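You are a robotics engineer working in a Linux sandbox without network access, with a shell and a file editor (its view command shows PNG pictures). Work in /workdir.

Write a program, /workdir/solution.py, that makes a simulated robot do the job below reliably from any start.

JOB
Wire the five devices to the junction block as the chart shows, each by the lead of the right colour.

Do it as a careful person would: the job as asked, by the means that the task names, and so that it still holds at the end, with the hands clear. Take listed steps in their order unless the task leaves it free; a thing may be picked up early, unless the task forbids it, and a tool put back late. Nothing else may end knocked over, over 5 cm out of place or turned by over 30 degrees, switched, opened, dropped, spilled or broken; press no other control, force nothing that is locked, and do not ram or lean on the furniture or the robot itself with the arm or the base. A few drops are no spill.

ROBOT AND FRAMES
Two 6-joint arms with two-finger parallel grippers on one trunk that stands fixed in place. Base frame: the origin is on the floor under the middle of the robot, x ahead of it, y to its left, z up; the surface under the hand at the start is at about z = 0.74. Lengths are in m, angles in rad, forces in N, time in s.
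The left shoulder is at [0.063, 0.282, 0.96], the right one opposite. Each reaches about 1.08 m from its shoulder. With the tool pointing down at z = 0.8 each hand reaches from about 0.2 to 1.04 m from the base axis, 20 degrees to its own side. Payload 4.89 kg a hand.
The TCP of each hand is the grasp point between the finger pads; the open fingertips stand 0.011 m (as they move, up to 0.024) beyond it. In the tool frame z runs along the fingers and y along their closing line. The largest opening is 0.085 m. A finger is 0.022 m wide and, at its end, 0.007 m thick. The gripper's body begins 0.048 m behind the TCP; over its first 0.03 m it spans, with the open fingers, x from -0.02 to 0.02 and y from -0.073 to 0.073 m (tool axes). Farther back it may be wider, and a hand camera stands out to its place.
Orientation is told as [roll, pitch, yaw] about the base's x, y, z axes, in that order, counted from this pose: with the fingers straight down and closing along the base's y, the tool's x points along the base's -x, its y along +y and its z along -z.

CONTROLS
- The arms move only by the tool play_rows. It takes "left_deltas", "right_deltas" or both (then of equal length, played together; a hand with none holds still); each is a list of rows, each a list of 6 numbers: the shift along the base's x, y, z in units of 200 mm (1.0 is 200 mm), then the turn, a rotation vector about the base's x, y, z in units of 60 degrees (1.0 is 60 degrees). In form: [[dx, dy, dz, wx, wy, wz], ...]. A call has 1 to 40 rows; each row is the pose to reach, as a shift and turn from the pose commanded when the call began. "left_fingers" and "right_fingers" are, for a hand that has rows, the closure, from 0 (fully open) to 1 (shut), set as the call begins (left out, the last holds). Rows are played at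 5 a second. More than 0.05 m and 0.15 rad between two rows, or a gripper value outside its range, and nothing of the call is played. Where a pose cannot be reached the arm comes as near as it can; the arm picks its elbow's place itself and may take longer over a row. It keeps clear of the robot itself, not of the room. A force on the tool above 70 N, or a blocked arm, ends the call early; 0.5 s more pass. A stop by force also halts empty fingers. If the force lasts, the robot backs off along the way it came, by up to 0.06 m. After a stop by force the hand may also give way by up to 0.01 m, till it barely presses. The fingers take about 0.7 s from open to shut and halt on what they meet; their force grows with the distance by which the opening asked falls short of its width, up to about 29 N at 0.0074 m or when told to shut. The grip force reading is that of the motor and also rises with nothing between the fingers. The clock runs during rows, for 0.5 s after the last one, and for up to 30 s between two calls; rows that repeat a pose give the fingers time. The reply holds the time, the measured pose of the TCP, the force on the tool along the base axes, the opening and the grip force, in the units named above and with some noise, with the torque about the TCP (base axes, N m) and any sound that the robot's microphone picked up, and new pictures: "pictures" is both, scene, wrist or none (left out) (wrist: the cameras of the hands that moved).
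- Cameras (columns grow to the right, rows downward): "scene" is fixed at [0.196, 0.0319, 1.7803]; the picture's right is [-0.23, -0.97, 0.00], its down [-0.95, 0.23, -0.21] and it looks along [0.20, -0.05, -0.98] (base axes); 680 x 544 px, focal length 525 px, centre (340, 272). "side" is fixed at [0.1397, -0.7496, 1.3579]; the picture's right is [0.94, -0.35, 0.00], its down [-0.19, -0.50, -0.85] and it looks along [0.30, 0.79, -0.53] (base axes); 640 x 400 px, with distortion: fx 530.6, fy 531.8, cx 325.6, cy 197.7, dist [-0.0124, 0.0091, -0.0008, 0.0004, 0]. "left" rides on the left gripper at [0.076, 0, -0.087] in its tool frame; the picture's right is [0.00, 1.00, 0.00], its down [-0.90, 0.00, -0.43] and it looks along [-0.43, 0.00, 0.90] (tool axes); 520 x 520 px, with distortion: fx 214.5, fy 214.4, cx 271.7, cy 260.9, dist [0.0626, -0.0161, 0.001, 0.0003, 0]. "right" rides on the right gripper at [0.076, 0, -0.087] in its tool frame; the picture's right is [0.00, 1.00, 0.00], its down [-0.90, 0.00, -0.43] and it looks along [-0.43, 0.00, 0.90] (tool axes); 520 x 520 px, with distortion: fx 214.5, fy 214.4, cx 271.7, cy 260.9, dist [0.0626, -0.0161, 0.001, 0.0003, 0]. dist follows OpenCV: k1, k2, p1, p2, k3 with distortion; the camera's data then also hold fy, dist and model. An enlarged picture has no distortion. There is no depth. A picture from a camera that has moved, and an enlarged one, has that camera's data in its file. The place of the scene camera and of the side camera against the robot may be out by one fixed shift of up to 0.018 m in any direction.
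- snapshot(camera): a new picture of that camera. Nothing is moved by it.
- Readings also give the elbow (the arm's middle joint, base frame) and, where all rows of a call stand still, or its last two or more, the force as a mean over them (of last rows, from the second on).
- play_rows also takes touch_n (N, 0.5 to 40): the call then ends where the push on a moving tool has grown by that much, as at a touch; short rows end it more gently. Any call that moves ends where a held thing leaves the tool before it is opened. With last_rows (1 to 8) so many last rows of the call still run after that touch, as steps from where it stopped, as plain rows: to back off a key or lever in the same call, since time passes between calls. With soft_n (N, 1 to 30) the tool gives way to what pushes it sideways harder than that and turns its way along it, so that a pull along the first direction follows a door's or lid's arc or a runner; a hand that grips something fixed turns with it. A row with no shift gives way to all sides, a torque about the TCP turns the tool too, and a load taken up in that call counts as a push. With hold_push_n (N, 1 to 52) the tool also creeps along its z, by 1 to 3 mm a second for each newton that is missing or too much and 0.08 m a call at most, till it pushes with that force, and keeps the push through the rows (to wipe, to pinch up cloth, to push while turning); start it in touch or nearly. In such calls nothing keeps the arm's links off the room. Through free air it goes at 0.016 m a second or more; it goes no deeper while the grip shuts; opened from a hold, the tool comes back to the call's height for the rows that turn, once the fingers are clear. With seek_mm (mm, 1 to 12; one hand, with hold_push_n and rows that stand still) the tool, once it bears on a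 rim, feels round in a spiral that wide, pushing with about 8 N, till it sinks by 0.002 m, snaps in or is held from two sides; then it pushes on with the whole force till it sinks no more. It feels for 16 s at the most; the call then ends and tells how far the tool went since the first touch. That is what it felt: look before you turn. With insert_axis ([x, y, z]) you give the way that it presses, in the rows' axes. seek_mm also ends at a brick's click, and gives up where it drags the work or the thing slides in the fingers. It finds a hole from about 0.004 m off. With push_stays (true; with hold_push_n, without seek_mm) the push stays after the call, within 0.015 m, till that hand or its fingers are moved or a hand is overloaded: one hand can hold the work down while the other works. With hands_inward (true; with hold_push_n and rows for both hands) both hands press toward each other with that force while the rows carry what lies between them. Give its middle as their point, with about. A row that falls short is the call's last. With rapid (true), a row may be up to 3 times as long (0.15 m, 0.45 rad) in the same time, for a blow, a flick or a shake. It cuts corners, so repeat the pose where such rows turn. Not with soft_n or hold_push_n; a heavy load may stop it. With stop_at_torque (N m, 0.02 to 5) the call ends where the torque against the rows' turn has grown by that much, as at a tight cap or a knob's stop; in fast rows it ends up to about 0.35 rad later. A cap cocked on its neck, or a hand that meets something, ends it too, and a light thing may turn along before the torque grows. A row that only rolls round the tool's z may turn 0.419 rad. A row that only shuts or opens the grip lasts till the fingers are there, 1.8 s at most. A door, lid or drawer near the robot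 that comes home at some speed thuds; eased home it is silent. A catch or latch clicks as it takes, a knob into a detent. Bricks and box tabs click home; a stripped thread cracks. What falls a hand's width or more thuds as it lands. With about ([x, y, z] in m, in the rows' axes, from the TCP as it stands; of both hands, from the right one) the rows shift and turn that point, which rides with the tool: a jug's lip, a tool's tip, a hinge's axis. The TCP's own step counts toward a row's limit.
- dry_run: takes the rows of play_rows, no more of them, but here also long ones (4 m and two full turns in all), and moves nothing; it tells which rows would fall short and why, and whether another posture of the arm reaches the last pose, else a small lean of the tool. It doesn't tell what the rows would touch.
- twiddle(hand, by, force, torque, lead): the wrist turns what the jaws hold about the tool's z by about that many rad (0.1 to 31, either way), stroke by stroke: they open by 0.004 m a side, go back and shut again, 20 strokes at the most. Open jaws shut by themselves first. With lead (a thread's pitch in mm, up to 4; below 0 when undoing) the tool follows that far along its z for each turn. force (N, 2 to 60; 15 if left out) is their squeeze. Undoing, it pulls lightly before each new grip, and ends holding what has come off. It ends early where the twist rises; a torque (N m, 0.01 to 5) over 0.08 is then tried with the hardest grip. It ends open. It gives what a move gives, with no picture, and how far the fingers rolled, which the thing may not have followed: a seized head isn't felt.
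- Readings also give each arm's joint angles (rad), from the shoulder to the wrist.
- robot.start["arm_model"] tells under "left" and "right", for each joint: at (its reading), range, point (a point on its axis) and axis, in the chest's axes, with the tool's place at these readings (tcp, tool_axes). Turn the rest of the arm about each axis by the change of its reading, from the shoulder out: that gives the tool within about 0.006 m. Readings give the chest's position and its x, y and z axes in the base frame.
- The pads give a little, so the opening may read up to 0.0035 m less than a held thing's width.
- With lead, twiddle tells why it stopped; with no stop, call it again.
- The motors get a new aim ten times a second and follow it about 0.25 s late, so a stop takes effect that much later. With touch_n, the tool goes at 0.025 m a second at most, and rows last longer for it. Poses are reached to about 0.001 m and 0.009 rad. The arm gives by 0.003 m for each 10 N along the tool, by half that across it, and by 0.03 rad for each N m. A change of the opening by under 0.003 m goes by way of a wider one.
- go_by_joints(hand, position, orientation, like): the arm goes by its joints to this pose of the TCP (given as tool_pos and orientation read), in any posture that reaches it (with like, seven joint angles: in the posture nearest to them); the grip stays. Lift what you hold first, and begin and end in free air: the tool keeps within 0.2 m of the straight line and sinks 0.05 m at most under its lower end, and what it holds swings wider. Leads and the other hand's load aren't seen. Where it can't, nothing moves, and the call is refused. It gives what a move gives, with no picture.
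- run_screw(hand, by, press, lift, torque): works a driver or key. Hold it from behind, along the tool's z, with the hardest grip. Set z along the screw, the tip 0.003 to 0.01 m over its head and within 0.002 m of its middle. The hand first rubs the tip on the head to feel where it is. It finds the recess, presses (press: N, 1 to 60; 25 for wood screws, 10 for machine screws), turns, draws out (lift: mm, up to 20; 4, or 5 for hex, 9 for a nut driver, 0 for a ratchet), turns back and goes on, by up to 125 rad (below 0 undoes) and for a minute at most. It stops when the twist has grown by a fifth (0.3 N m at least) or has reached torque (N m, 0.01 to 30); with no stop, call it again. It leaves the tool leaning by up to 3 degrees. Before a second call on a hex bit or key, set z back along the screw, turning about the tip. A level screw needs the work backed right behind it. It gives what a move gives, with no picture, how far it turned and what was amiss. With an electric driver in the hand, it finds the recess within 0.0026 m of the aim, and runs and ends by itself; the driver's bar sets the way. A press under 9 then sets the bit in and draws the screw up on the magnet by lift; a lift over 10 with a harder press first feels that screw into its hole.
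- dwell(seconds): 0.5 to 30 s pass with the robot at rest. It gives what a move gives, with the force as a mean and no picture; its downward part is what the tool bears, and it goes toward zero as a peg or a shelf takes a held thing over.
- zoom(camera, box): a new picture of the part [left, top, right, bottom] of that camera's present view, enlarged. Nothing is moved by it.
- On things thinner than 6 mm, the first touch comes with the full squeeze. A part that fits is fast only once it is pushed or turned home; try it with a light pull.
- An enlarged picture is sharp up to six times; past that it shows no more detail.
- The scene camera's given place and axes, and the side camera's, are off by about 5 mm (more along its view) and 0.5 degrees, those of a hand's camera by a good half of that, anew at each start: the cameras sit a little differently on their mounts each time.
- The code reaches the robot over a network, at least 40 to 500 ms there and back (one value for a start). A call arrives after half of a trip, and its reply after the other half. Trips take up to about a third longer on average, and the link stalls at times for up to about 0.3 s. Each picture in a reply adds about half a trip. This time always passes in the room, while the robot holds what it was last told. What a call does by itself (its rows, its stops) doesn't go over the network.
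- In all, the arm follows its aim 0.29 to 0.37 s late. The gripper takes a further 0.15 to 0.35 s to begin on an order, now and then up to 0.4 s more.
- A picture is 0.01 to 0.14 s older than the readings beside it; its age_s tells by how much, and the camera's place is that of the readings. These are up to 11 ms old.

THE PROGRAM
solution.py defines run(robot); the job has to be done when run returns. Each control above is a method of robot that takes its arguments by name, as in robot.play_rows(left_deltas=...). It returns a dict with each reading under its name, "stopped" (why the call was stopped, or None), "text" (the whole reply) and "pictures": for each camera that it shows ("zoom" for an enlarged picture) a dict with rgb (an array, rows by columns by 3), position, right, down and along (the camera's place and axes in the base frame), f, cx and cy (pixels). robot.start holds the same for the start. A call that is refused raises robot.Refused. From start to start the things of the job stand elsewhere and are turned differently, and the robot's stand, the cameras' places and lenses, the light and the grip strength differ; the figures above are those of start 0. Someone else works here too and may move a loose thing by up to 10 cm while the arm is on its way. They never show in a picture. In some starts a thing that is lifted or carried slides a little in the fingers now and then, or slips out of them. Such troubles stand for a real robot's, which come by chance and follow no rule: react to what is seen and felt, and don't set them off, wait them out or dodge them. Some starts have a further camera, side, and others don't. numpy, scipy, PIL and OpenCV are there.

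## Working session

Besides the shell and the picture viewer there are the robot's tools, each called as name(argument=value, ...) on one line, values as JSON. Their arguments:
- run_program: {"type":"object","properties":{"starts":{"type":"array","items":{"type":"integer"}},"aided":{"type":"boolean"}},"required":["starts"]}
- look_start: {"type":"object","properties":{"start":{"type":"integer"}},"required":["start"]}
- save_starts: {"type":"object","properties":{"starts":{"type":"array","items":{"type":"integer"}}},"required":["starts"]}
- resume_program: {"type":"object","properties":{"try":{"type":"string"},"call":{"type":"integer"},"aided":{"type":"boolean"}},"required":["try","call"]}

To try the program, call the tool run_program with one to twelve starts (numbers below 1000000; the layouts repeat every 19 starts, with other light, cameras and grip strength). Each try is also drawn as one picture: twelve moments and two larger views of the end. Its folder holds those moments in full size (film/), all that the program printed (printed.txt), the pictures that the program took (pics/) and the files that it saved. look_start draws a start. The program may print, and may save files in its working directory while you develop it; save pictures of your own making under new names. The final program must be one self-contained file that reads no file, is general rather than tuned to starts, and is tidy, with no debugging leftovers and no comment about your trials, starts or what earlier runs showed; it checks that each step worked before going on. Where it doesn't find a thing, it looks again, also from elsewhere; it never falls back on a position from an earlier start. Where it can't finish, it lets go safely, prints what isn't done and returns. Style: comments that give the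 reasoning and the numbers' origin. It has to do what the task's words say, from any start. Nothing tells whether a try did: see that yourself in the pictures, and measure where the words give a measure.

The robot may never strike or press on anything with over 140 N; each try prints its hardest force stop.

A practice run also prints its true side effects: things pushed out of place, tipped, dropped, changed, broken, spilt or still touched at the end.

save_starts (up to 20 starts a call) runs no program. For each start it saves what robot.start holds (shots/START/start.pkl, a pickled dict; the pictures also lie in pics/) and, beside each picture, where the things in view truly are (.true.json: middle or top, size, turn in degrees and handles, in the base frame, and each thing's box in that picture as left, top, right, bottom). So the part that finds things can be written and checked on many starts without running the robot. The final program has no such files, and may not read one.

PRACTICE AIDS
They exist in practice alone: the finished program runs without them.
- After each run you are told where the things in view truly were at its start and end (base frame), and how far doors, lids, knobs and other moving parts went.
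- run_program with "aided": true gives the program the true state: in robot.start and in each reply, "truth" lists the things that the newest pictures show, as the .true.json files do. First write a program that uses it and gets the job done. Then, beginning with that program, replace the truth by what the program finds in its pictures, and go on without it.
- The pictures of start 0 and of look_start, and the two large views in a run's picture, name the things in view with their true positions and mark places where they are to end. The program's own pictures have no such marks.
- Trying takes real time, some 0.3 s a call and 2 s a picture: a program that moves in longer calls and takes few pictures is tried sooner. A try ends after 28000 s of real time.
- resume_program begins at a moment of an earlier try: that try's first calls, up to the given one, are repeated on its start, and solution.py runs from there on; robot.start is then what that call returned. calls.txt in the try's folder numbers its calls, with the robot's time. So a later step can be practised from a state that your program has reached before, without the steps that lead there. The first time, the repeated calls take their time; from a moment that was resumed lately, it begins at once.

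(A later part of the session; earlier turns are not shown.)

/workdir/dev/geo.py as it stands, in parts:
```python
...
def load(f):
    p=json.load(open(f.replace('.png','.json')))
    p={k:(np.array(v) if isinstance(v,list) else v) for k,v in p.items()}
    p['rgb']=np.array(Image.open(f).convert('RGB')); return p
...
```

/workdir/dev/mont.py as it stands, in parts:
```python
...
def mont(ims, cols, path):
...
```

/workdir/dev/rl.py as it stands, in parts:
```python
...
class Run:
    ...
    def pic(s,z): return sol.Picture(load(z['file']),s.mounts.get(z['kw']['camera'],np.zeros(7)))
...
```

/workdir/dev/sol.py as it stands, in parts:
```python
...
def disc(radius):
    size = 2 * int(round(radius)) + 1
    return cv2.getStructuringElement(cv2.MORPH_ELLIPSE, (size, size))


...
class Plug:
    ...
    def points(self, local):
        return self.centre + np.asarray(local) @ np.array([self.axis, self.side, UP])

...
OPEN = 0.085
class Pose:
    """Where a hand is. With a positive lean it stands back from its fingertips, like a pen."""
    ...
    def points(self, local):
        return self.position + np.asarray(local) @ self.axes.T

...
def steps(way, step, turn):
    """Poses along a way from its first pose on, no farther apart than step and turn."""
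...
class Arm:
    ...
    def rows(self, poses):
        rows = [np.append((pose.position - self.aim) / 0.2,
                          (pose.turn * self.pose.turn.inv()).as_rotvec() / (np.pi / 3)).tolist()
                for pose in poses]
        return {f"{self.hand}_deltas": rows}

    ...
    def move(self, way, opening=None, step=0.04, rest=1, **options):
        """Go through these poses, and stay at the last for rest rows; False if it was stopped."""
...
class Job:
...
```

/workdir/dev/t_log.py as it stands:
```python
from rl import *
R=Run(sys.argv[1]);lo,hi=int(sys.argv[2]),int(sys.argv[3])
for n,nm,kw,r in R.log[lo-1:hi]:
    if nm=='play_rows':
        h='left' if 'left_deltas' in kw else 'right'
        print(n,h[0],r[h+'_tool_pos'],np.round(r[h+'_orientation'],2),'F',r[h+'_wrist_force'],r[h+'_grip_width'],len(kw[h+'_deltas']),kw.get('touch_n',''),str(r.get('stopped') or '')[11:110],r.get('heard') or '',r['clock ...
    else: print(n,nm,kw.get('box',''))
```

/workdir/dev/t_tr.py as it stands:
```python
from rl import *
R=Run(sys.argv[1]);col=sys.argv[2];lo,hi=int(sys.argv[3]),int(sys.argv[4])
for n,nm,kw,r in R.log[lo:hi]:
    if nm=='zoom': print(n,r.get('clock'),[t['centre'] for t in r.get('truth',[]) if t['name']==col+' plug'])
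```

View /workdir/v/a.png

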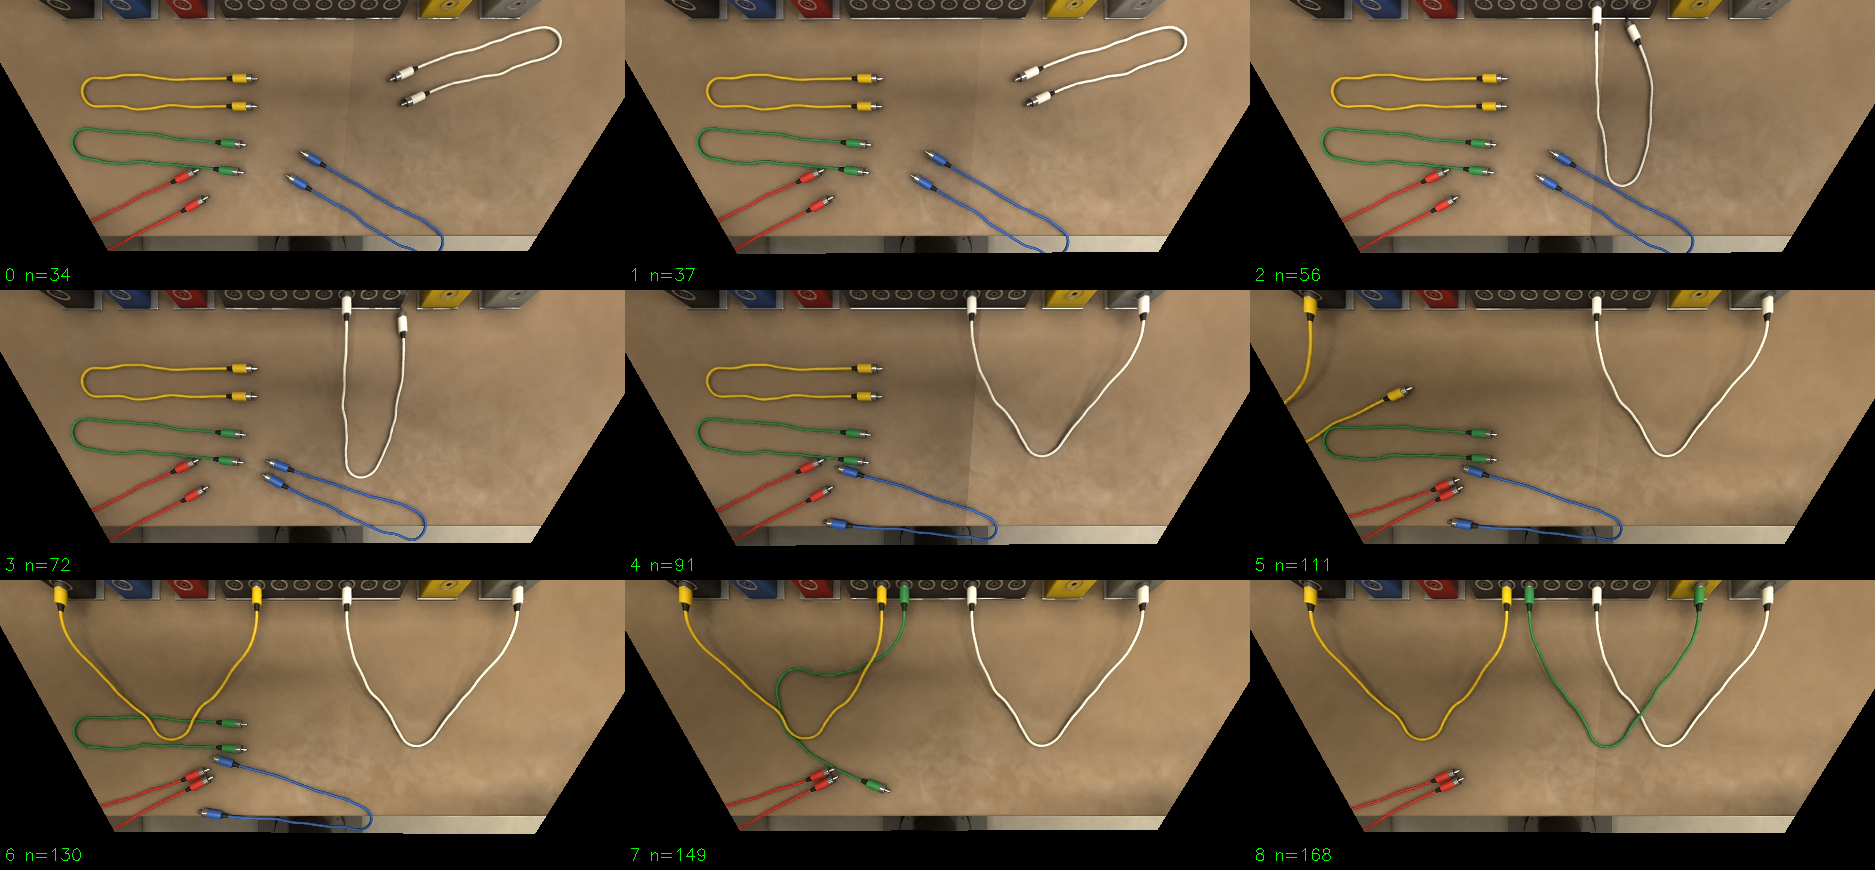

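```bash
cd /workdir/dev; awk '/ROUND 12/{p=1} /ROUND 14/{exit} p' ../runs/015_start51/notes.txt | cut -c1-200; python t_log.py 015_start51 251 264; python t_tr.py 015_start51 red 225 266;  awk '/ROUND 9/{p=1} /ROUND 10/{exit} p' ../runs/015_start49/notes.txt | cut -c1-180;python t_tr.py 015_start49 blue 30 240 | awk 'NR%3==0'; python rl.py 015_start51 0 8 10 12 13 14; cp ../v/a.png ../v/b.png; python rl.py 015_start49 0 4 5 9 10 11; python -c "
import cv2,numpy as np
cv2.imwrite('../v/a.png',np.vstack([cv2.imread('../v/b.png'),cv2.imread('../v/a.png')]))"
```

```text
 251 ROUND 12 red 1 clock 588.2
 251    red plug [ 0.3224 -0.0104  0.7469] -1.29 score 1.57 room 0.045 crowding 2.0 covered 0
 251    red plug [ 0.3058 -0.0179  0.7469] -1.09 score 1.58 room 0.045 crowding 2.0 covered 0
 252    shift (5, 0, 0.005, 0.0, np.float64(0.04), np.float64(0.0)) 0.11 [ 0.3108  0.033   0.7657 -1.3816] -> [ 0.3711 -0.0162  0.7717 -1.3816] top 0.803
 254    close 0.045 0.0 [0. 0. 0.]
 258    take high -0.0002 width 0.004
 261       heard 262 thud, thud
 264 ROUND 13 red 2 clock 621.1
 271    no pinch
251 zoom [240, 15, 520, 295]
252 dry_run 
253 r [0.3254, -0.0408, 0.9454] [-0.    0.   -1.38] F [0.2, 0.4, -0.1] 0.0849 15    595.5 
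254 zoom [206, 94, 336, 224]
255 r [0.3105, 0.0333, 0.8156] [ 0.   -0.12 -1.38] F [0.3, 0.4, 0.6] 0.0158 7    599.4 
256 r [0.3108, 0.0335, 0.7873] [ 0.   -0.12 -1.39] F [-0.5, 0.2, 0.9] 0.0158 2    600.5 
257 r [0.3111, 0.0326, 0.7655] [-0.   -0.12 -1.38] F [-0.6, 0.3, -0.7] 0.0158 13 4   603.9 
258 r [0.3111, 0.0326, 0.7655] [-0.   -0.12 -1.38] F [0.2, 0.3, 0.0] 0.004 6    606.2 
259 r [0.3711, -0.016, 0.7713] [ 0.   -0.12 -1.38] F [-0.3, -0.2, 0.8] 0.004 31 4   613.1 
260 r [0.3711, -0.016, 0.7714] [ 0.   -0.12 -1.38] F [0.5, 0.0, -0.4] 0.0175 6    615.3 
261 r [0.3695, -0.009, 0.8311] [ 0.   -0.12 -1.38] F [0.8, 0.0, -0.5] 0.0175 3    616.6 
262 r [0.4399, -0.1096, 1.081] [ 0.  -0.1 -0. ] F [0.0, 0.1, -0.2] 0.0853 15   thud, thud 621.1 
263 zoom [0, 15, 280, 295]
264 zoom [240, 15, 520, 295]
231 None [[0.308, -0.021, 0.747], [0.323, -0.013, 0.747]]
232 None [[0.308, -0.021, 0.747], [0.323, -0.013, 0.747]]
235 None [[0.308, -0.021, 0.747], [0.323, -0.013, 0.747]]
242 None [[0.308, -0.021, 0.747], [0.323, -0.013, 0.747]]
248 None [[0.308, -0.021, 0.747], [0.323, -0.013, 0.747]]
250 None [[0.308, -0.021, 0.747], [0.323, -0.013, 0.747]]
251 None [[0.308, -0.021, 0.747], [0.323, -0.013, 0.747]]
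254 None [[0.308, -0.021, 0.747], [0.323, -0.013, 0.747]]
263 None [[0.193, -0.083, 0.053], [0.13, -0.017, 0.154]]
264 None [[0.193, -0.083, 0.053], [0.13, -0.017, 0.154]]
266 None [[0.193, -0.083, 0.053], [0.13, -0.017, 0.154]]
 208 ROUND 9 blue 1 clock 527.0
 208    blue plug [ 0.238  -0.3761  0.7472] -2.02 score 1.32 room 0.045 crowding 0.28 covered 0
 208       dry left hand would fall short: row 3, 4, 5 (row 3: the arm would meet the other arm; short by 0.145 m and 0.681 rad; another posture of the arm reaches the last pose)
 210       dry right hand would fall short: row 4 (row 4: the arm would meet the robot's body; short by 0.031 m and 0.0 rad; another posture of the arm reaches the last pose)
 211       dry right hand would fall short: row 2, 3, 4, 5, 6, 7 (row 2: the arm would meet the robot's body; short by 0.103 m and 0.332 rad; another posture of the arm reaches the
 212       dry left hand would fall short: row 4, 5, 6, 7, 8, 9 (row 4: the arm would meet the other arm; short by 0.158 m and 0.192 rad; another posture of the arm reaches the las
 213       dry left hand would fall short: row 4, 5, 6, 7, 8, 9 (row 4: the arm would meet the other arm; short by 0.1 m and 0.209 rad; another posture of the arm reaches the last 
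 214       dry right hand would fall short: row 4, 5, 6, 7 (row 4: the arm would meet the robot's body; short by 0.065 m and 0.0 rad; another posture of the arm reaches the last po
 215       dry right hand would fall short: row 2, 3, 4, 5, 6, 7, 8 (row 2: the arm would meet the robot's body; short by 0.089 m and 0.14 rad; another posture of the arm reaches t
 216       dry left hand would fall short: row 4, 5, 6, 7, 8, 9, 10 (row 4: the arm would meet the other arm; short by 0.138 m and 0.07 rad; another posture of the arm reaches the 
 217       dry right hand would fall short: row 3, 4, 5, 6 (row 3: the arm would meet the robot's body; short by 0.086 m and 0.0 rad; another posture of the arm reaches the last po
 218       dry left hand would fall short: row 4, 5, 6, 7, 8, 9 (row 4: the arm would meet the other arm; short by 0.114 m and 0.157 rad; another posture of the arm reaches the las
 219       dry right hand would fall short: row 3, 4, 5, 6 (row 3: the arm would meet the robot's body; short by 0.085 m and 0.0 rad; another posture of the arm reaches the last po
 220       dry left hand would fall short: row 4, 5, 6, 7, 8, 9 (row 4: the arm would meet the other arm; short by 0.115 m and 0.122 rad; another posture of the arm reaches the las
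 221       dry right hand would fall short: row 3, 4, 5, 6, 7, 8 (row 3: the arm would meet the robot's body; short by 0.092 m and 0.471 rad; another posture of the arm reaches the
 222       dry left hand would fall short: row 4, 5, 6, 7, 8, 9 (row 4: the arm would meet the other arm; short by 0.146 m and 0.262 rad; another posture of the arm reaches the las
 223       dry left hand would fall short: row 4, 5, 6, 7, 8 (row 4: the arm would meet the other arm; short by 0.04 m and 0.087 rad; another posture of the arm reaches the last po
 225    shift (14, 0, 0.005, 0.0, np.float64(0.09), np.float64(0.5)) 0.24 [ 0.277  -0.2954  0.766  -2.0216] -> [ 0.3284 -0.2909  0.772  -1.5216] top 0.839
 227    close 0.045 0.0 [-0.0009  0.0004  0.    ]
 231    take high 0.0021 width 0.0008
35 None [[0.273, -0.019, 0.747], [0.317, -0.017, 0.747]]
41 None [[0.273, -0.019, 0.747], [0.317, -0.017, 0.747]]
56 None [[0.273, -0.019, 0.747], [0.317, -0.017, 0.747]]
70 None [[0.273, -0.019, 0.747], [0.317, -0.017, 0.747]]
82 None [[0.273, -0.019, 0.747], [0.317, -0.017, 0.747]]
91 None [[0.273, -0.019, 0.747], [0.317, -0.017, 0.747]]
108 None [[0.273, -0.019, 0.747], [0.317, -0.017, 0.747]]
114 None [[0.273, -0.019, 0.747], [0.317, -0.017, 0.747]]
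129 None [[0.273, -0.018, 0.747], [0.317, -0.017, 0.747]]
141 None [[0.273, -0.018, 0.747], [0.317, -0.017, 0.747]]
151 None [[0.273, -0.018, 0.747], [0.317, -0.017, 0.747]]
167 None [[0.273, -0.018, 0.747], [0.317, -0.017, 0.747]]
173 None [[0.273, -0.018, 0.747], [0.317, -0.017, 0.747]]
188 None [[0.505, -0.22, 0.747], [0.514, -0.286, 0.747]]
199 None [[0.234, -0.384, 0.747], [0.215, -0.384, 0.747]]
208 None [[0.234, -0.384, 0.747], [0.215, -0.384, 0.747]]
236 None [[0.23, -0.391, 0.747], [0.214, -0.387, 0.747]]
```

View /workdir/v/a.png

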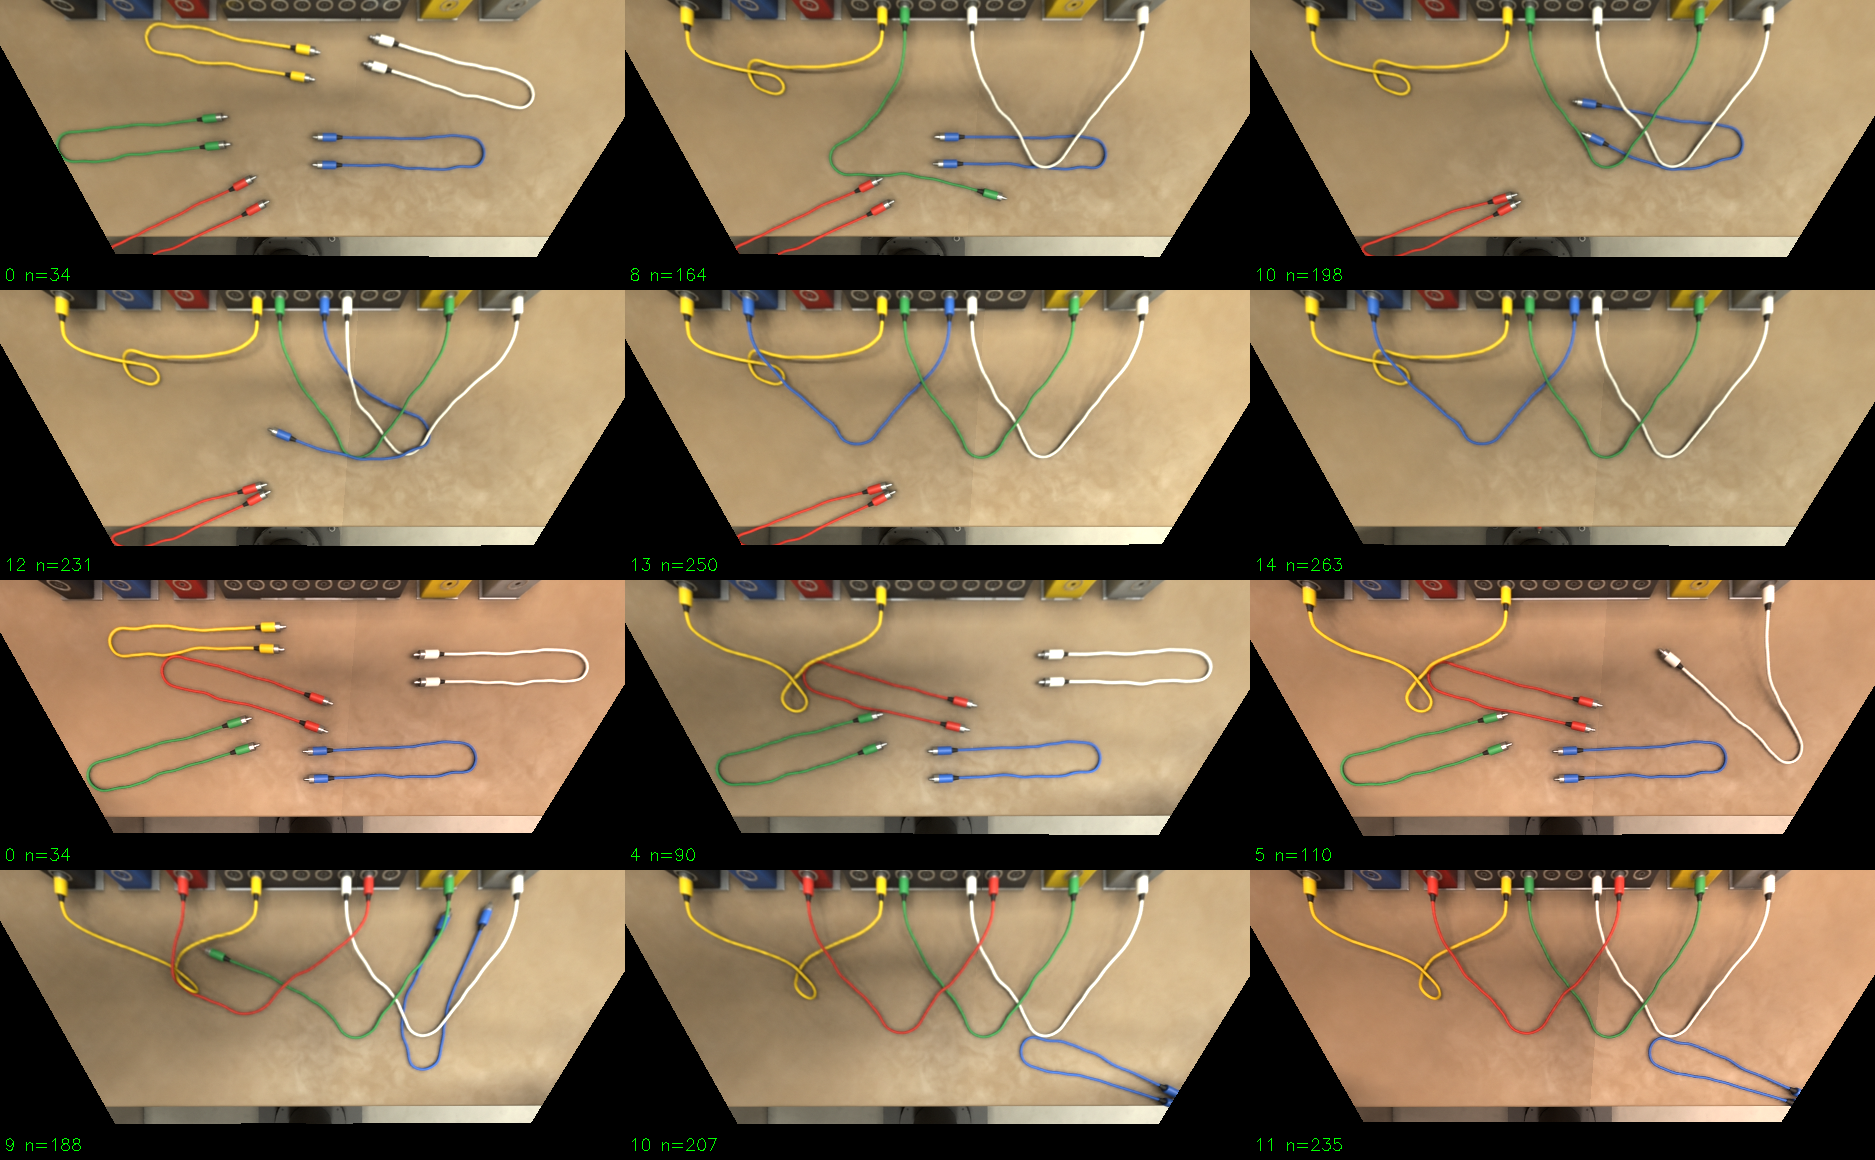

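```bash
cd /workdir/dev; for s in 43 45 47 48 52 53 54 55; do echo == $s $(grep -c ROUND ../runs/015_start$s/notes.txt); grep -E "ROUND|heard.*(thud|pop)|shift|gone|lost|lay|no pinch|no cable|sought|no room" ../runs/015_start$s/notes.txt | awk '/ROUND/{printf "\n%s%s:", substr($4,1,1),$5; next} /shift/{printf " S(i%s top %s)", $3, $NF; next} {printf " %s", $2 ($2=="heard"?$4:"")}' | tr '\n' ' '; echo; done
cat > exp_reach.py <<'E'


def note(*a):
    pass


def run(robot):
    import re, pickle
    job = Job(robot)
    out = []
    for arm, other in (job.arms, job.arms[::-1]):
        other.move([Pose((0.33, 0.5 * other.side, 1.12))], OPEN)
        arm.move([Pose((0.42, 0, 1.08), 0, 0.1)], OPEN)
        for x in (0.22, 0.26, 0.30, 0.34):
            for y in np.arange(-0.4, 0.51, 0.1):
                for yaw, lean in ((0, 0.12), (1.57, 0.12), (-1.57, 0.12), (0, 0.42), (1.57, 0.42), (-1.57, 0.42), (0, -0.4), (-2.6, 0.42)):
                    yaw = yaw * arm.side
                    way = [Pose((x + 0.1, y * arm.side, 0.95), yaw, lean)] + [Pose((x, y * arm.side, z), yaw, lean) for z in (0.95, 0.88, 0.82, 0.766)]
                    poses = steps([arm.pose] + way, 0.3, 0.8)
                    text = robot.dry_run(**arm.rows(poses))["text"]
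                    out.append((arm.hand, x, round(y, 2), yaw * arm.side, lean, len(poses), text))
    pickle.dump(out, open("reach.pkl", "wb"))
E
cat sol.py exp_reach.py > ../solution.py
```

```text
== 43 14
 w1: S(i(5, top 0.803) w2: w1: S(i(17, top 0.848) w2: g1: g1: S(i(5, top 0.803) g2: y1: y1: S(i(5, top 0.803) y2: b1: b1: r1: r1:
== 45 16
 y1: y1: S(i(11, top 0.827) y2: S(i(8, top 0.815) y3: y4: S(i(8, top 0.815) y5: w1: w1: g1: g1: S(i(5, top 0.804) g2: b1: S(i(5, top 0.804) b2: b1: r1: r1:
== 47 13
 y1: y1: w1: w1: b1: b1: g1: S(i(14, top 0.838) g2: g1: r1: r1: gone r2: S(i(5, top 0.803) r3:
== 48 12
 w1: w1: y1: y1: g1: g1: S(i(5, top 0.803) g2: r1: b1: r1: b1: S(i(5, top 0.867) b2:
== 52 15
 w1: S(i(5, top 0.804) w2: w1: S(i(5, top 0.804) w2: y1: y1: r1: r1: g1: S(i(5, top 0.804) g2: g1: S(i(8, top 0.816) g2: b1: S(i(5, top 0.804) b2: b1:
== 53 18
 y1: y1: w1: w1: g1: g1: r1: S(i(5, top 0.802) r2: r1: S(i(5, top 0.934) r2: S(i(14, top 0.954) r3: S(i(11, top 0.954) r4: S(i(8, top 0.814) r5: gone r6: gone S(i(5, top 0.802) r7: b1: b1: S(i(5, top 0.802) b2:
== 54 17
 y1: S(i(38, top 0.934) y2: y1: S(i(5, top 0.803) y2: w1: w1: S(i(5, top 0.803) w2: S(i(11, top 0.827) w3: gone w4: g1: g1: gone g2: b1: b1: r1: S(i(5, top 0.803) r2: r1:
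== 55 18
 y1: S(i(5, top 0.802) y2: y1: S(i(14, top 0.834) y2: w1: S(i(5, top 0.802) w2: w1: b1: b1: S(i(5, top 0.801) b2: g1: S(i(11, top 0.826) g2: S(i(8, top 0.814) g3: g1: S(i(17, top 0.84) g2: r1: S(i(5, top 0.802) r2: r1:
```

run_program(starts=[47], aided=true)

```text
start 47: the program ran to its end; ended at 93 s after 644 calls; force stops 0; side effects: none; picture: runs/016_start47/film.png
truly, at the start (base frame, m): yellow lead middle [0.484, 0.089, 0.743]; yellow plug middle [0.511, -0.054, 0.747], turned 144.0 degrees; yellow plug middle [0.552, -0.039, 0.747], turned 63.0 degrees; blue lead middle [0.473, -0.451, 0.743]; blue plug middle [0.398, -0.327, 0.747], turned 43.0 degrees; blue plug middle [0.439, -0.31, 0.747], turned 59.0 degrees; red lead middle [0.252, 0.23, 0.73]; red plug middle [0.317, 0.1, 0.747], turned -141.0 degrees; red plug middle [0.352, 0.128, 0.747], turned -143.0 degrees; green lead middle [0.387, 0.067, 0.743]; green plug middle [0.358, -0.079, 0.747], turned 138.0 degrees; green plug middle [0.401, -0.072, 0.747], turned 51.0 degrees; white lead middle [0.395, -0.308, 0.746]; white plug middle [0.422, -0.166, 0.747], turned 139.0 degrees; white plug middle [0.462, -0.182, 0.747], turned 2.0 degrees; wiring chart middle [0.86, -0.111, 0.873], turned -90.0 degrees
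truly, at the end (base frame, m): yellow lead middle [0.484, 0.089, 0.743]; yellow plug middle [0.511, -0.054, 0.747], turned 144.0 degrees; yellow plug middle [0.552, -0.039, 0.747], turned 63.0 degrees; blue lead middle [0.473, -0.451, 0.743]; blue plug middle [0.398, -0.327, 0.747], turned 43.0 degrees; blue plug middle [0.439, -0.31, 0.747], turned 59.0 degrees; red lead middle [0.252, 0.23, 0.73]; red plug middle [0.317, 0.1, 0.747], turned -141.0 degrees; red plug middle [0.352, 0.128, 0.747], turned -143.0 degrees; green lead middle [0.387, 0.067, 0.743]; green plug middle [0.358, -0.079, 0.747], turned 138.0 degrees; green plug middle [0.401, -0.072, 0.747], turned 51.0 degrees; white lead middle [0.395, -0.308, 0.746]; white plug middle [0.422, -0.166, 0.747], turned 139.0 degrees; white plug middle [0.462, -0.182, 0.747], turned 2.0 degrees
```

```bash
cd /workdir/dev; cat > t_reach.py <<'E'
import pickle,re,numpy as np,sys
out=pickle.load(open(sys.argv[1],'rb'))
print(out[0][-1][:600])
def code(n,text):
    m=re.search(r'fall short: row ([\d, ]+)',text)
    bad=set(map(int,re.findall(r'\d+',m.group(1)))) if m else set()
    why='B' if "robot's body" in text else 'O' if 'other arm' in text else 'J' if 'joint' in text else 'X'
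    return ''.join(why if r in bad else '.' for r in range(n-3,n+1))
for hand in ('left','right'):
    keys=list(dict.fromkeys((o[3],o[4]) for o in out if o[0]==hand))
    for k in keys:
        print(hand,k,' y(own side +) = -0.4 … 0.5; z=.95,.88,.82,.766')
        for x in (0.22,0.26,0.3,0.34):
            print('  ',x,' '.join(code(o[5],o[6]) for o in out if o[0]==hand and (o[3],o[4])==k and o[1]==x))
E
python t_reach.py ../runs/016_start47/reach.pkl
```

```text
left hand would fall short: row 2, 3, 4, 5, 6 (row 2: the arm would meet the other arm; short by 0.011 m and 0.0 rad; no clear posture reaches the last pose from here)
left (0, 0.12)  y(own side +) = -0.4 … 0.5; z=.95,.88,.82,.766
   0.22 OOOO OOOO OOOO .... .... .... ..BB BBBB BBBB BBBB
   0.26 OOOO OOOO .... .... .... .... .... .BBB .BBB BBBB
   0.3 OOOO OOOO .... .... .... .... .... ..BB ..BB ..BB
   0.34 OOOO .OOO .... .... .... .... .... ...B ..BB ...B
left (1.57, 0.12)  y(own side +) = -0.4 … 0.5; z=.95,.88,.82,.766
   0.22 OOOO OOOO OOOO ...B ...B ...B ...B ..BB BBBB BBBB
   0.26 OOOO OOOO .... .... .... .... .... ..BB ..BB ..BB
   0.3 JJJJ OOOO .... .... .... .... .... .... ..BB ..BB
   0.34 JJJJ .... .... .... .... .... .... .... .... ....
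left (-1.57, 0.12)  y(own side +) = -0.4 … 0.5; z=.95,.88,.82,.766
   0.22 OOOO OOOO ...B ...B ...B ...B ..BB BBBB BBBB .BBB
   0.26 OOOO OOOO .... .... .... .... .... ..BB BBBB ..BB
   0.3 ...O OOOO .... .... .... .... .... ...B ..BB ...B
   0.34 .... .... .... .... .... .... .... .... .... ....
left (0, 0.42)  y(own side +) = -0.4 … 0.5; z=.95,.88,.82,.766
   0.22 OOOO OOOO OOOO .... .... .... .BBB BBBB BBBB BBBB
   0.26 OOOO OOOO .OOO .... .... .... .BBB BBBB BBBB BBBB
   0.3 OOOO OOOO ...O .... .... .... ..BB .BBB BBBB BBBB
   0.34 OOOO OOOO .... .... .... .... .... .BBB .BBB .BBB
left (1.57, 0.42)  y(own side +) = -0.4 … 0.5; z=.95,.88,.82,.766
   0.22 OOOO OOOO OOOO ...B ...B ...B ...B ...B .BBB BBBB
   0.26 OOOO OOOO OOOO .... .... .... .... .... ..BB .BBB
   0.3 JJJJ OOOO .... .... .... .... .... .... ...B ..BB
   0.34 JJJJ JJJJ .... .... .... .... .... .... .... ...B
left (-1.57, 0.42)  y(own side +) = -0.4 … 0.5; z=.95,.88,.82,.766
   0.22 OOOO OOOO ...B ...B ...B ...B .BBB BBBB BBBB ..BB
   0.26 OOOO OOOO .... .... .... .... ..BB BBBB BBBB ....
   0.3 .OOO .OOO .... .... .... .... ...B ..BB ...B ....
   0.34 .... .... .... .... .... .... .... .... .... ....
left (0, -0.4)  y(own side +) = -0.4 … 0.5; z=.95,.88,.82,.766
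   0.22 OOOO OOOO .... .... .... .... .... .... ...B ...B
   0.26 JJJJ .OOO .... .... .... .... .... .... .... ....
   0.3 J... .... .... .... .... .... .... .... .... ....
   0.34 J... .... .... .... .... .... .... .... .... ....
left (-2.6, 0.42)  y(own side +) = -0.4 … 0.5; z=.95,.88,.82,.766
   0.22 OOOO OOOO .... .... .... .... .... ...B JJJJ JJJJ
   0.26 OOOO .... .... .... .... .... .... .... JJJJ JJJJ
   0.3 .... .... .... .... .... .... .... .... JJJJ JJJJ
   0.34 .... .... .... .... .... .... .... .... .... JJJJ
right (0, 0.12)  y(own side +) = -0.4 … 0.5; z=.95,.88,.82,.766
   0.22 OOOO OOOO OOOO .... .... .... ..BB BBBB BBBB BBBB
   0.26 OOOO OOOO .... .... .... .... .... .BBB .BBB BBBB
   0.3 OOOO OOOO .... .... .... .... .... ..BB ..BB ..BB
   0.34 OOOO .OOO .... .... .... .... .... .... ..BB ...B
right (1.57, 0.12)  y(own side +) = -0.4 … 0.5; z=.95,.88,.82,.766
   0.22 OOOO OOOO OOOO ...B ...B ...B ...B ..BB BBBB BBBB
   0.26 OOOO OOOO .... .... .... .... .... ..BB ..BB ..BB
   0.3 JJJJ OOOO .... .... .... .... .... .... ..BB ..BB
   0.34 JJJJ .... .... .... .... .... .... .... .... ....
right (-1.57, 0.12)  y(own side +) = -0.4 … 0.5; z=.95,.88,.82,.766
   0.22 OOOO OOOO ...B ...B ...B ...B ..BB BBBB BBBB .BBB
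   0.26 OOOO OOOO .... .... .... .... .... ..BB BBBB ..BB
   0.3 ...O OOOO .... .... .... .... .... ...B ..BB ...B
   0.34 .... .... .... .... .... .... .... .... .... ....
right (0, 0.42)  y(own side +) = -0.4 … 0.5; z=.95,.88,.82,.766
   0.22 OOOO OOOO OOOO .... .... .... .BBB BBBB BBBB BBBB
   0.26 OOOO OOOO .OOO .... .... .... ..BB BBBB BBBB BBBB
   0.3 OOOO OOOO ...O .... .... .... ..BB .BBB BBBB BBBB
   0.34 OOOO OOOO .... .... .... .... .... .BBB .BBB .BBB
right (1.57, 0.42)  y(own side +) = -0.4 … 0.5; z=.95,.88,.82,.766
   0.22 OOOO OOOO OOOO ...B ...B ...B ...B ...B .BBB BBBB
   0.26 OOOO OOOO OOOO .... .... .... .... .... ..BB .BBB
   0.3 JJJJ OOOO .... .... .... .... .... .... ...B ..BB
   0.34 JJJJ JJJJ .... .... .... .... .... .... .... ...B
right (-1.57, 0.42)  y(own side +) = -0.4 … 0.5; z=.95,.88,.82,.766
   0.22 OOOO OOOO ...B ...B ...B ...B ..BB BBBB BBBB BBBB
   0.26 OOOO OOOO .... .... .... .... ..BB BBBB BBBB ....
   0.3 .OOO OOOO .... .... .... .... ...B ..BB ...B ....
   0.34 .... .... .... .... .... .... .... .... .... ....
right (0, -0.4)  y(own side +) = -0.4 … 0.5; z=.95,.88,.82,.766
   0.22 OOOO OOOO .... .... .... .... .... .... ...B ...B
   0.26 JJJJ .OOO .... .... .... .... .... .... .... ....
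   0.3 J... .... .... .... .... .... .... .... .... ....
   0.34 J... .... .... .... .... .... .... .... .... ....
right (-2.6, 0.42)  y(own side +) = -0.4 … 0.5; z=.95,.88,.82,.766
   0.22 OOOO OOOO .... .... .... .... .... ...B JJJJ JJJJ
   0.26 OOOO .... .... .... .... .... .... .... JJJJ JJJJ
   0.3 .... .... .... .... .... .... .... .... JJJJ JJJJ
   0.34 .... .... .... .... .... .... .... .... .... JJJJ
```

```bash
cd /workdir/dev; grep -c "chart None" ../runs/015*/notes.txt | tr '\n' ' '; python - <<'E'
from rl import *
ims=[]
for name,idx in (('015_start50',(10,11,13,15)),('015_start43',(10,11,12,13)),('015_start47',(10,11,12,13))):
    R=Run(name)
    for i in idx:
        p=R.pic(R.z[i])
        ims.append(cv2.resize(p.rgb.astype(np.uint8)[::-1,::-1],(470,470),interpolation=cv2.INTER_AREA))
mont(ims,4,'../v/a.png')
E
```

```text
../runs/015_start42/notes.txt:0 ../runs/015_start43/notes.txt:3 ../runs/015_start45/notes.txt:0 ../runs/015_start47/notes.txt:3 ../runs/015_start48/notes.txt:0 ../runs/015_start49/notes.txt:1 ../runs/015_start50/notes.txt:12 ../runs/015_start51/notes.txt:1 ../runs/015_start52/notes.txt:0 ../runs/015_start53/notes.txt:1 ../runs/015_start54/notes.txt:1 ../runs/015_start55/notes.txt:1 
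```

View /workdir/v/a.png

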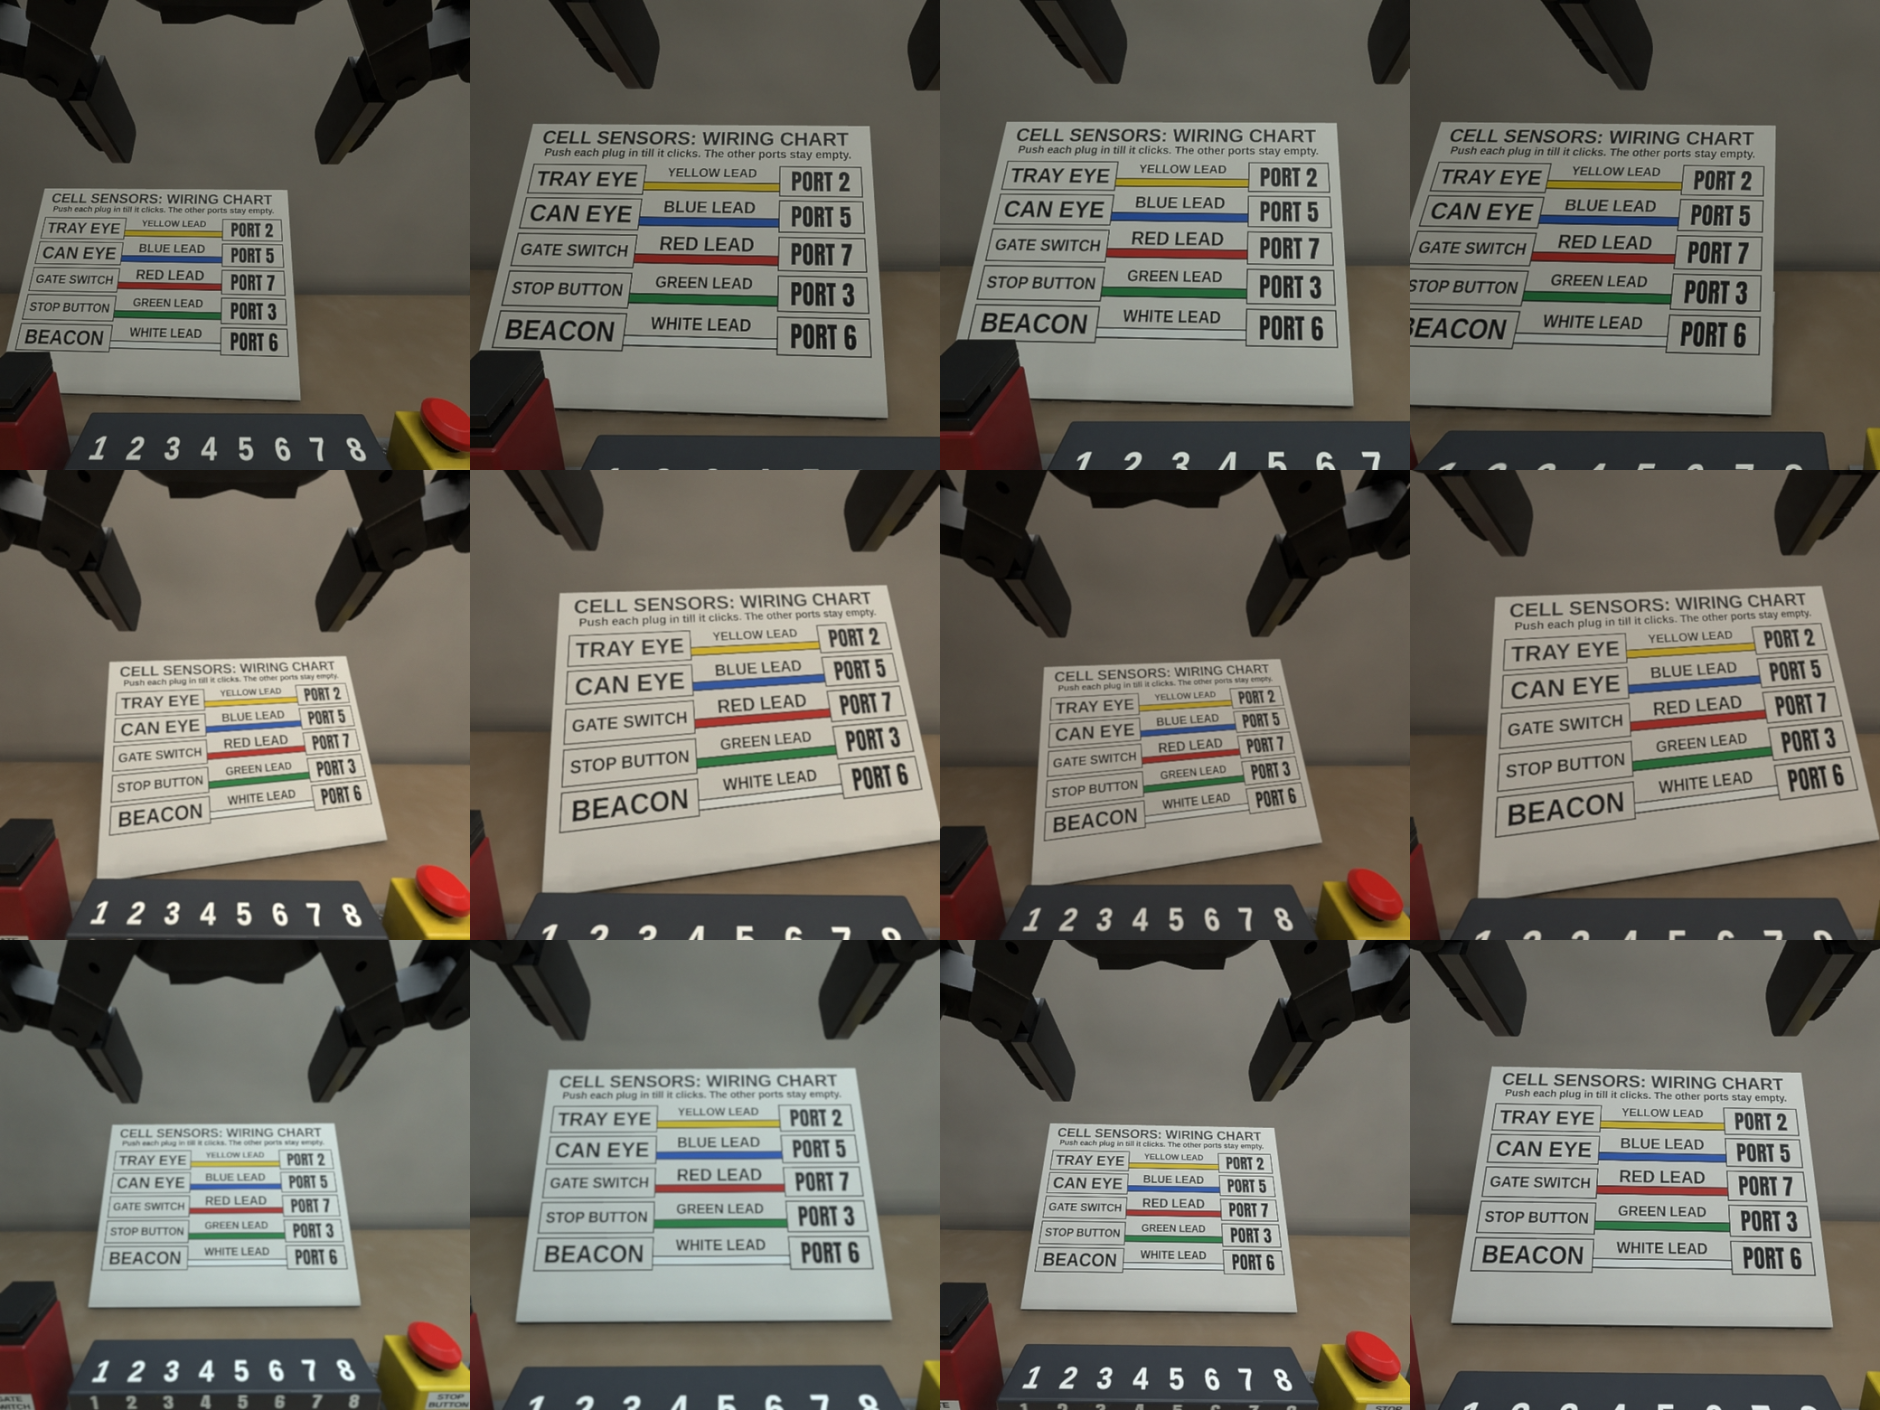

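```bash
cd /workdir/dev; cat > x.py <<'E'
from rl import *
ims=[]
for name,i in (('015_start50',11),('015_start43',11),('015_start47',11),('015_start47',13),('015_start47',10),('015_start43',10)):
    R=Run(name);p=R.pic(R.z[i])
    grey=np.ascontiguousarray(p.rgb[::-1,::-1]).mean(-1)
    grey = cv2.GaussianBlur(grey, (0, 0), 0.7)
    paper = cv2.morphologyEx(grey, cv2.MORPH_CLOSE, sol.disc(4))
    for share in (0.86,):
        m=np.uint8(grey>share*paper);im=np.dstack([m*255]*3)
        L=[]
        for o in cv2.findContours(m, cv2.RETR_LIST, cv2.CHAIN_APPROX_NONE)[0]:
            a=cv2.contourArea(o,oriented=True);points=o[:,0]
            corners = points[[np.argmax(points @ way) for way in ((-1, -1), (1, -1), (1, 1), (-1, 1))]]
            w,h=np.ptp(corners,axis=0)
            if 700<-a<9000: L.append((int(-a),round(-a/(cv2.contourArea(corners)+1),2),round(w/h,1)));cv2.polylines(im,[corners],True,(255,0,0),1)
        print(name,i,[tuple(map(float,l)) for l in L]);ims.append(im)
mont(ims,3,'../v/a.png')
E
python x.py
```

```text
015_start50 11 [(1293.0, 1.03, 14.0), (3815.0, 1.01, 2.4), (3131.0, 1.02, 2.7), (2851.0, 1.02, 2.8), (2566.0, 1.0, 2.8), (3525.0, 1.02, 4.3)]
015_start43 11 [(1167.0, 1.07, 6.5), (5755.0, 1.0, 2.7), (2805.0, 1.02, 2.1)]
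015_start47 11 [(1012.0, 1.23, 25.0), (4134.0, 1.03, 4.0), (2857.0, 1.03, 2.7), (3784.0, 1.02, 4.0), (3470.0, 1.01, 4.2), (2391.0, 1.04, 2.9), (3222.0, 1.05, 4.4), (2160.0, 1.01, 3.0)]
015_start47 13 [(1029.0, 1.05, 16.8), (2862.0, 0.99, 2.5), (4271.0, 1.01, 3.9), (2192.0, 1.0, 2.8), (3282.0, 1.01, 4.0), (2024.0, 1.01, 3.0)]
015_start47 10 [(1439.0, 1.01, 2.8), (1916.0, 1.01, 4.1)]
015_start43 10 [(2937.0, 1.03, 2.8), (1441.0, 1.01, 2.1), (2664.0, 1.01, 3.0), (1324.0, 1.06, 2.3), (2424.0, 1.03, 3.3), (1215.0, 1.06, 2.4), (2207.0, 1.04, 3.6), (1112.0, 1.02, 2.5), (2010.0, 1.0, 3.7)]
```

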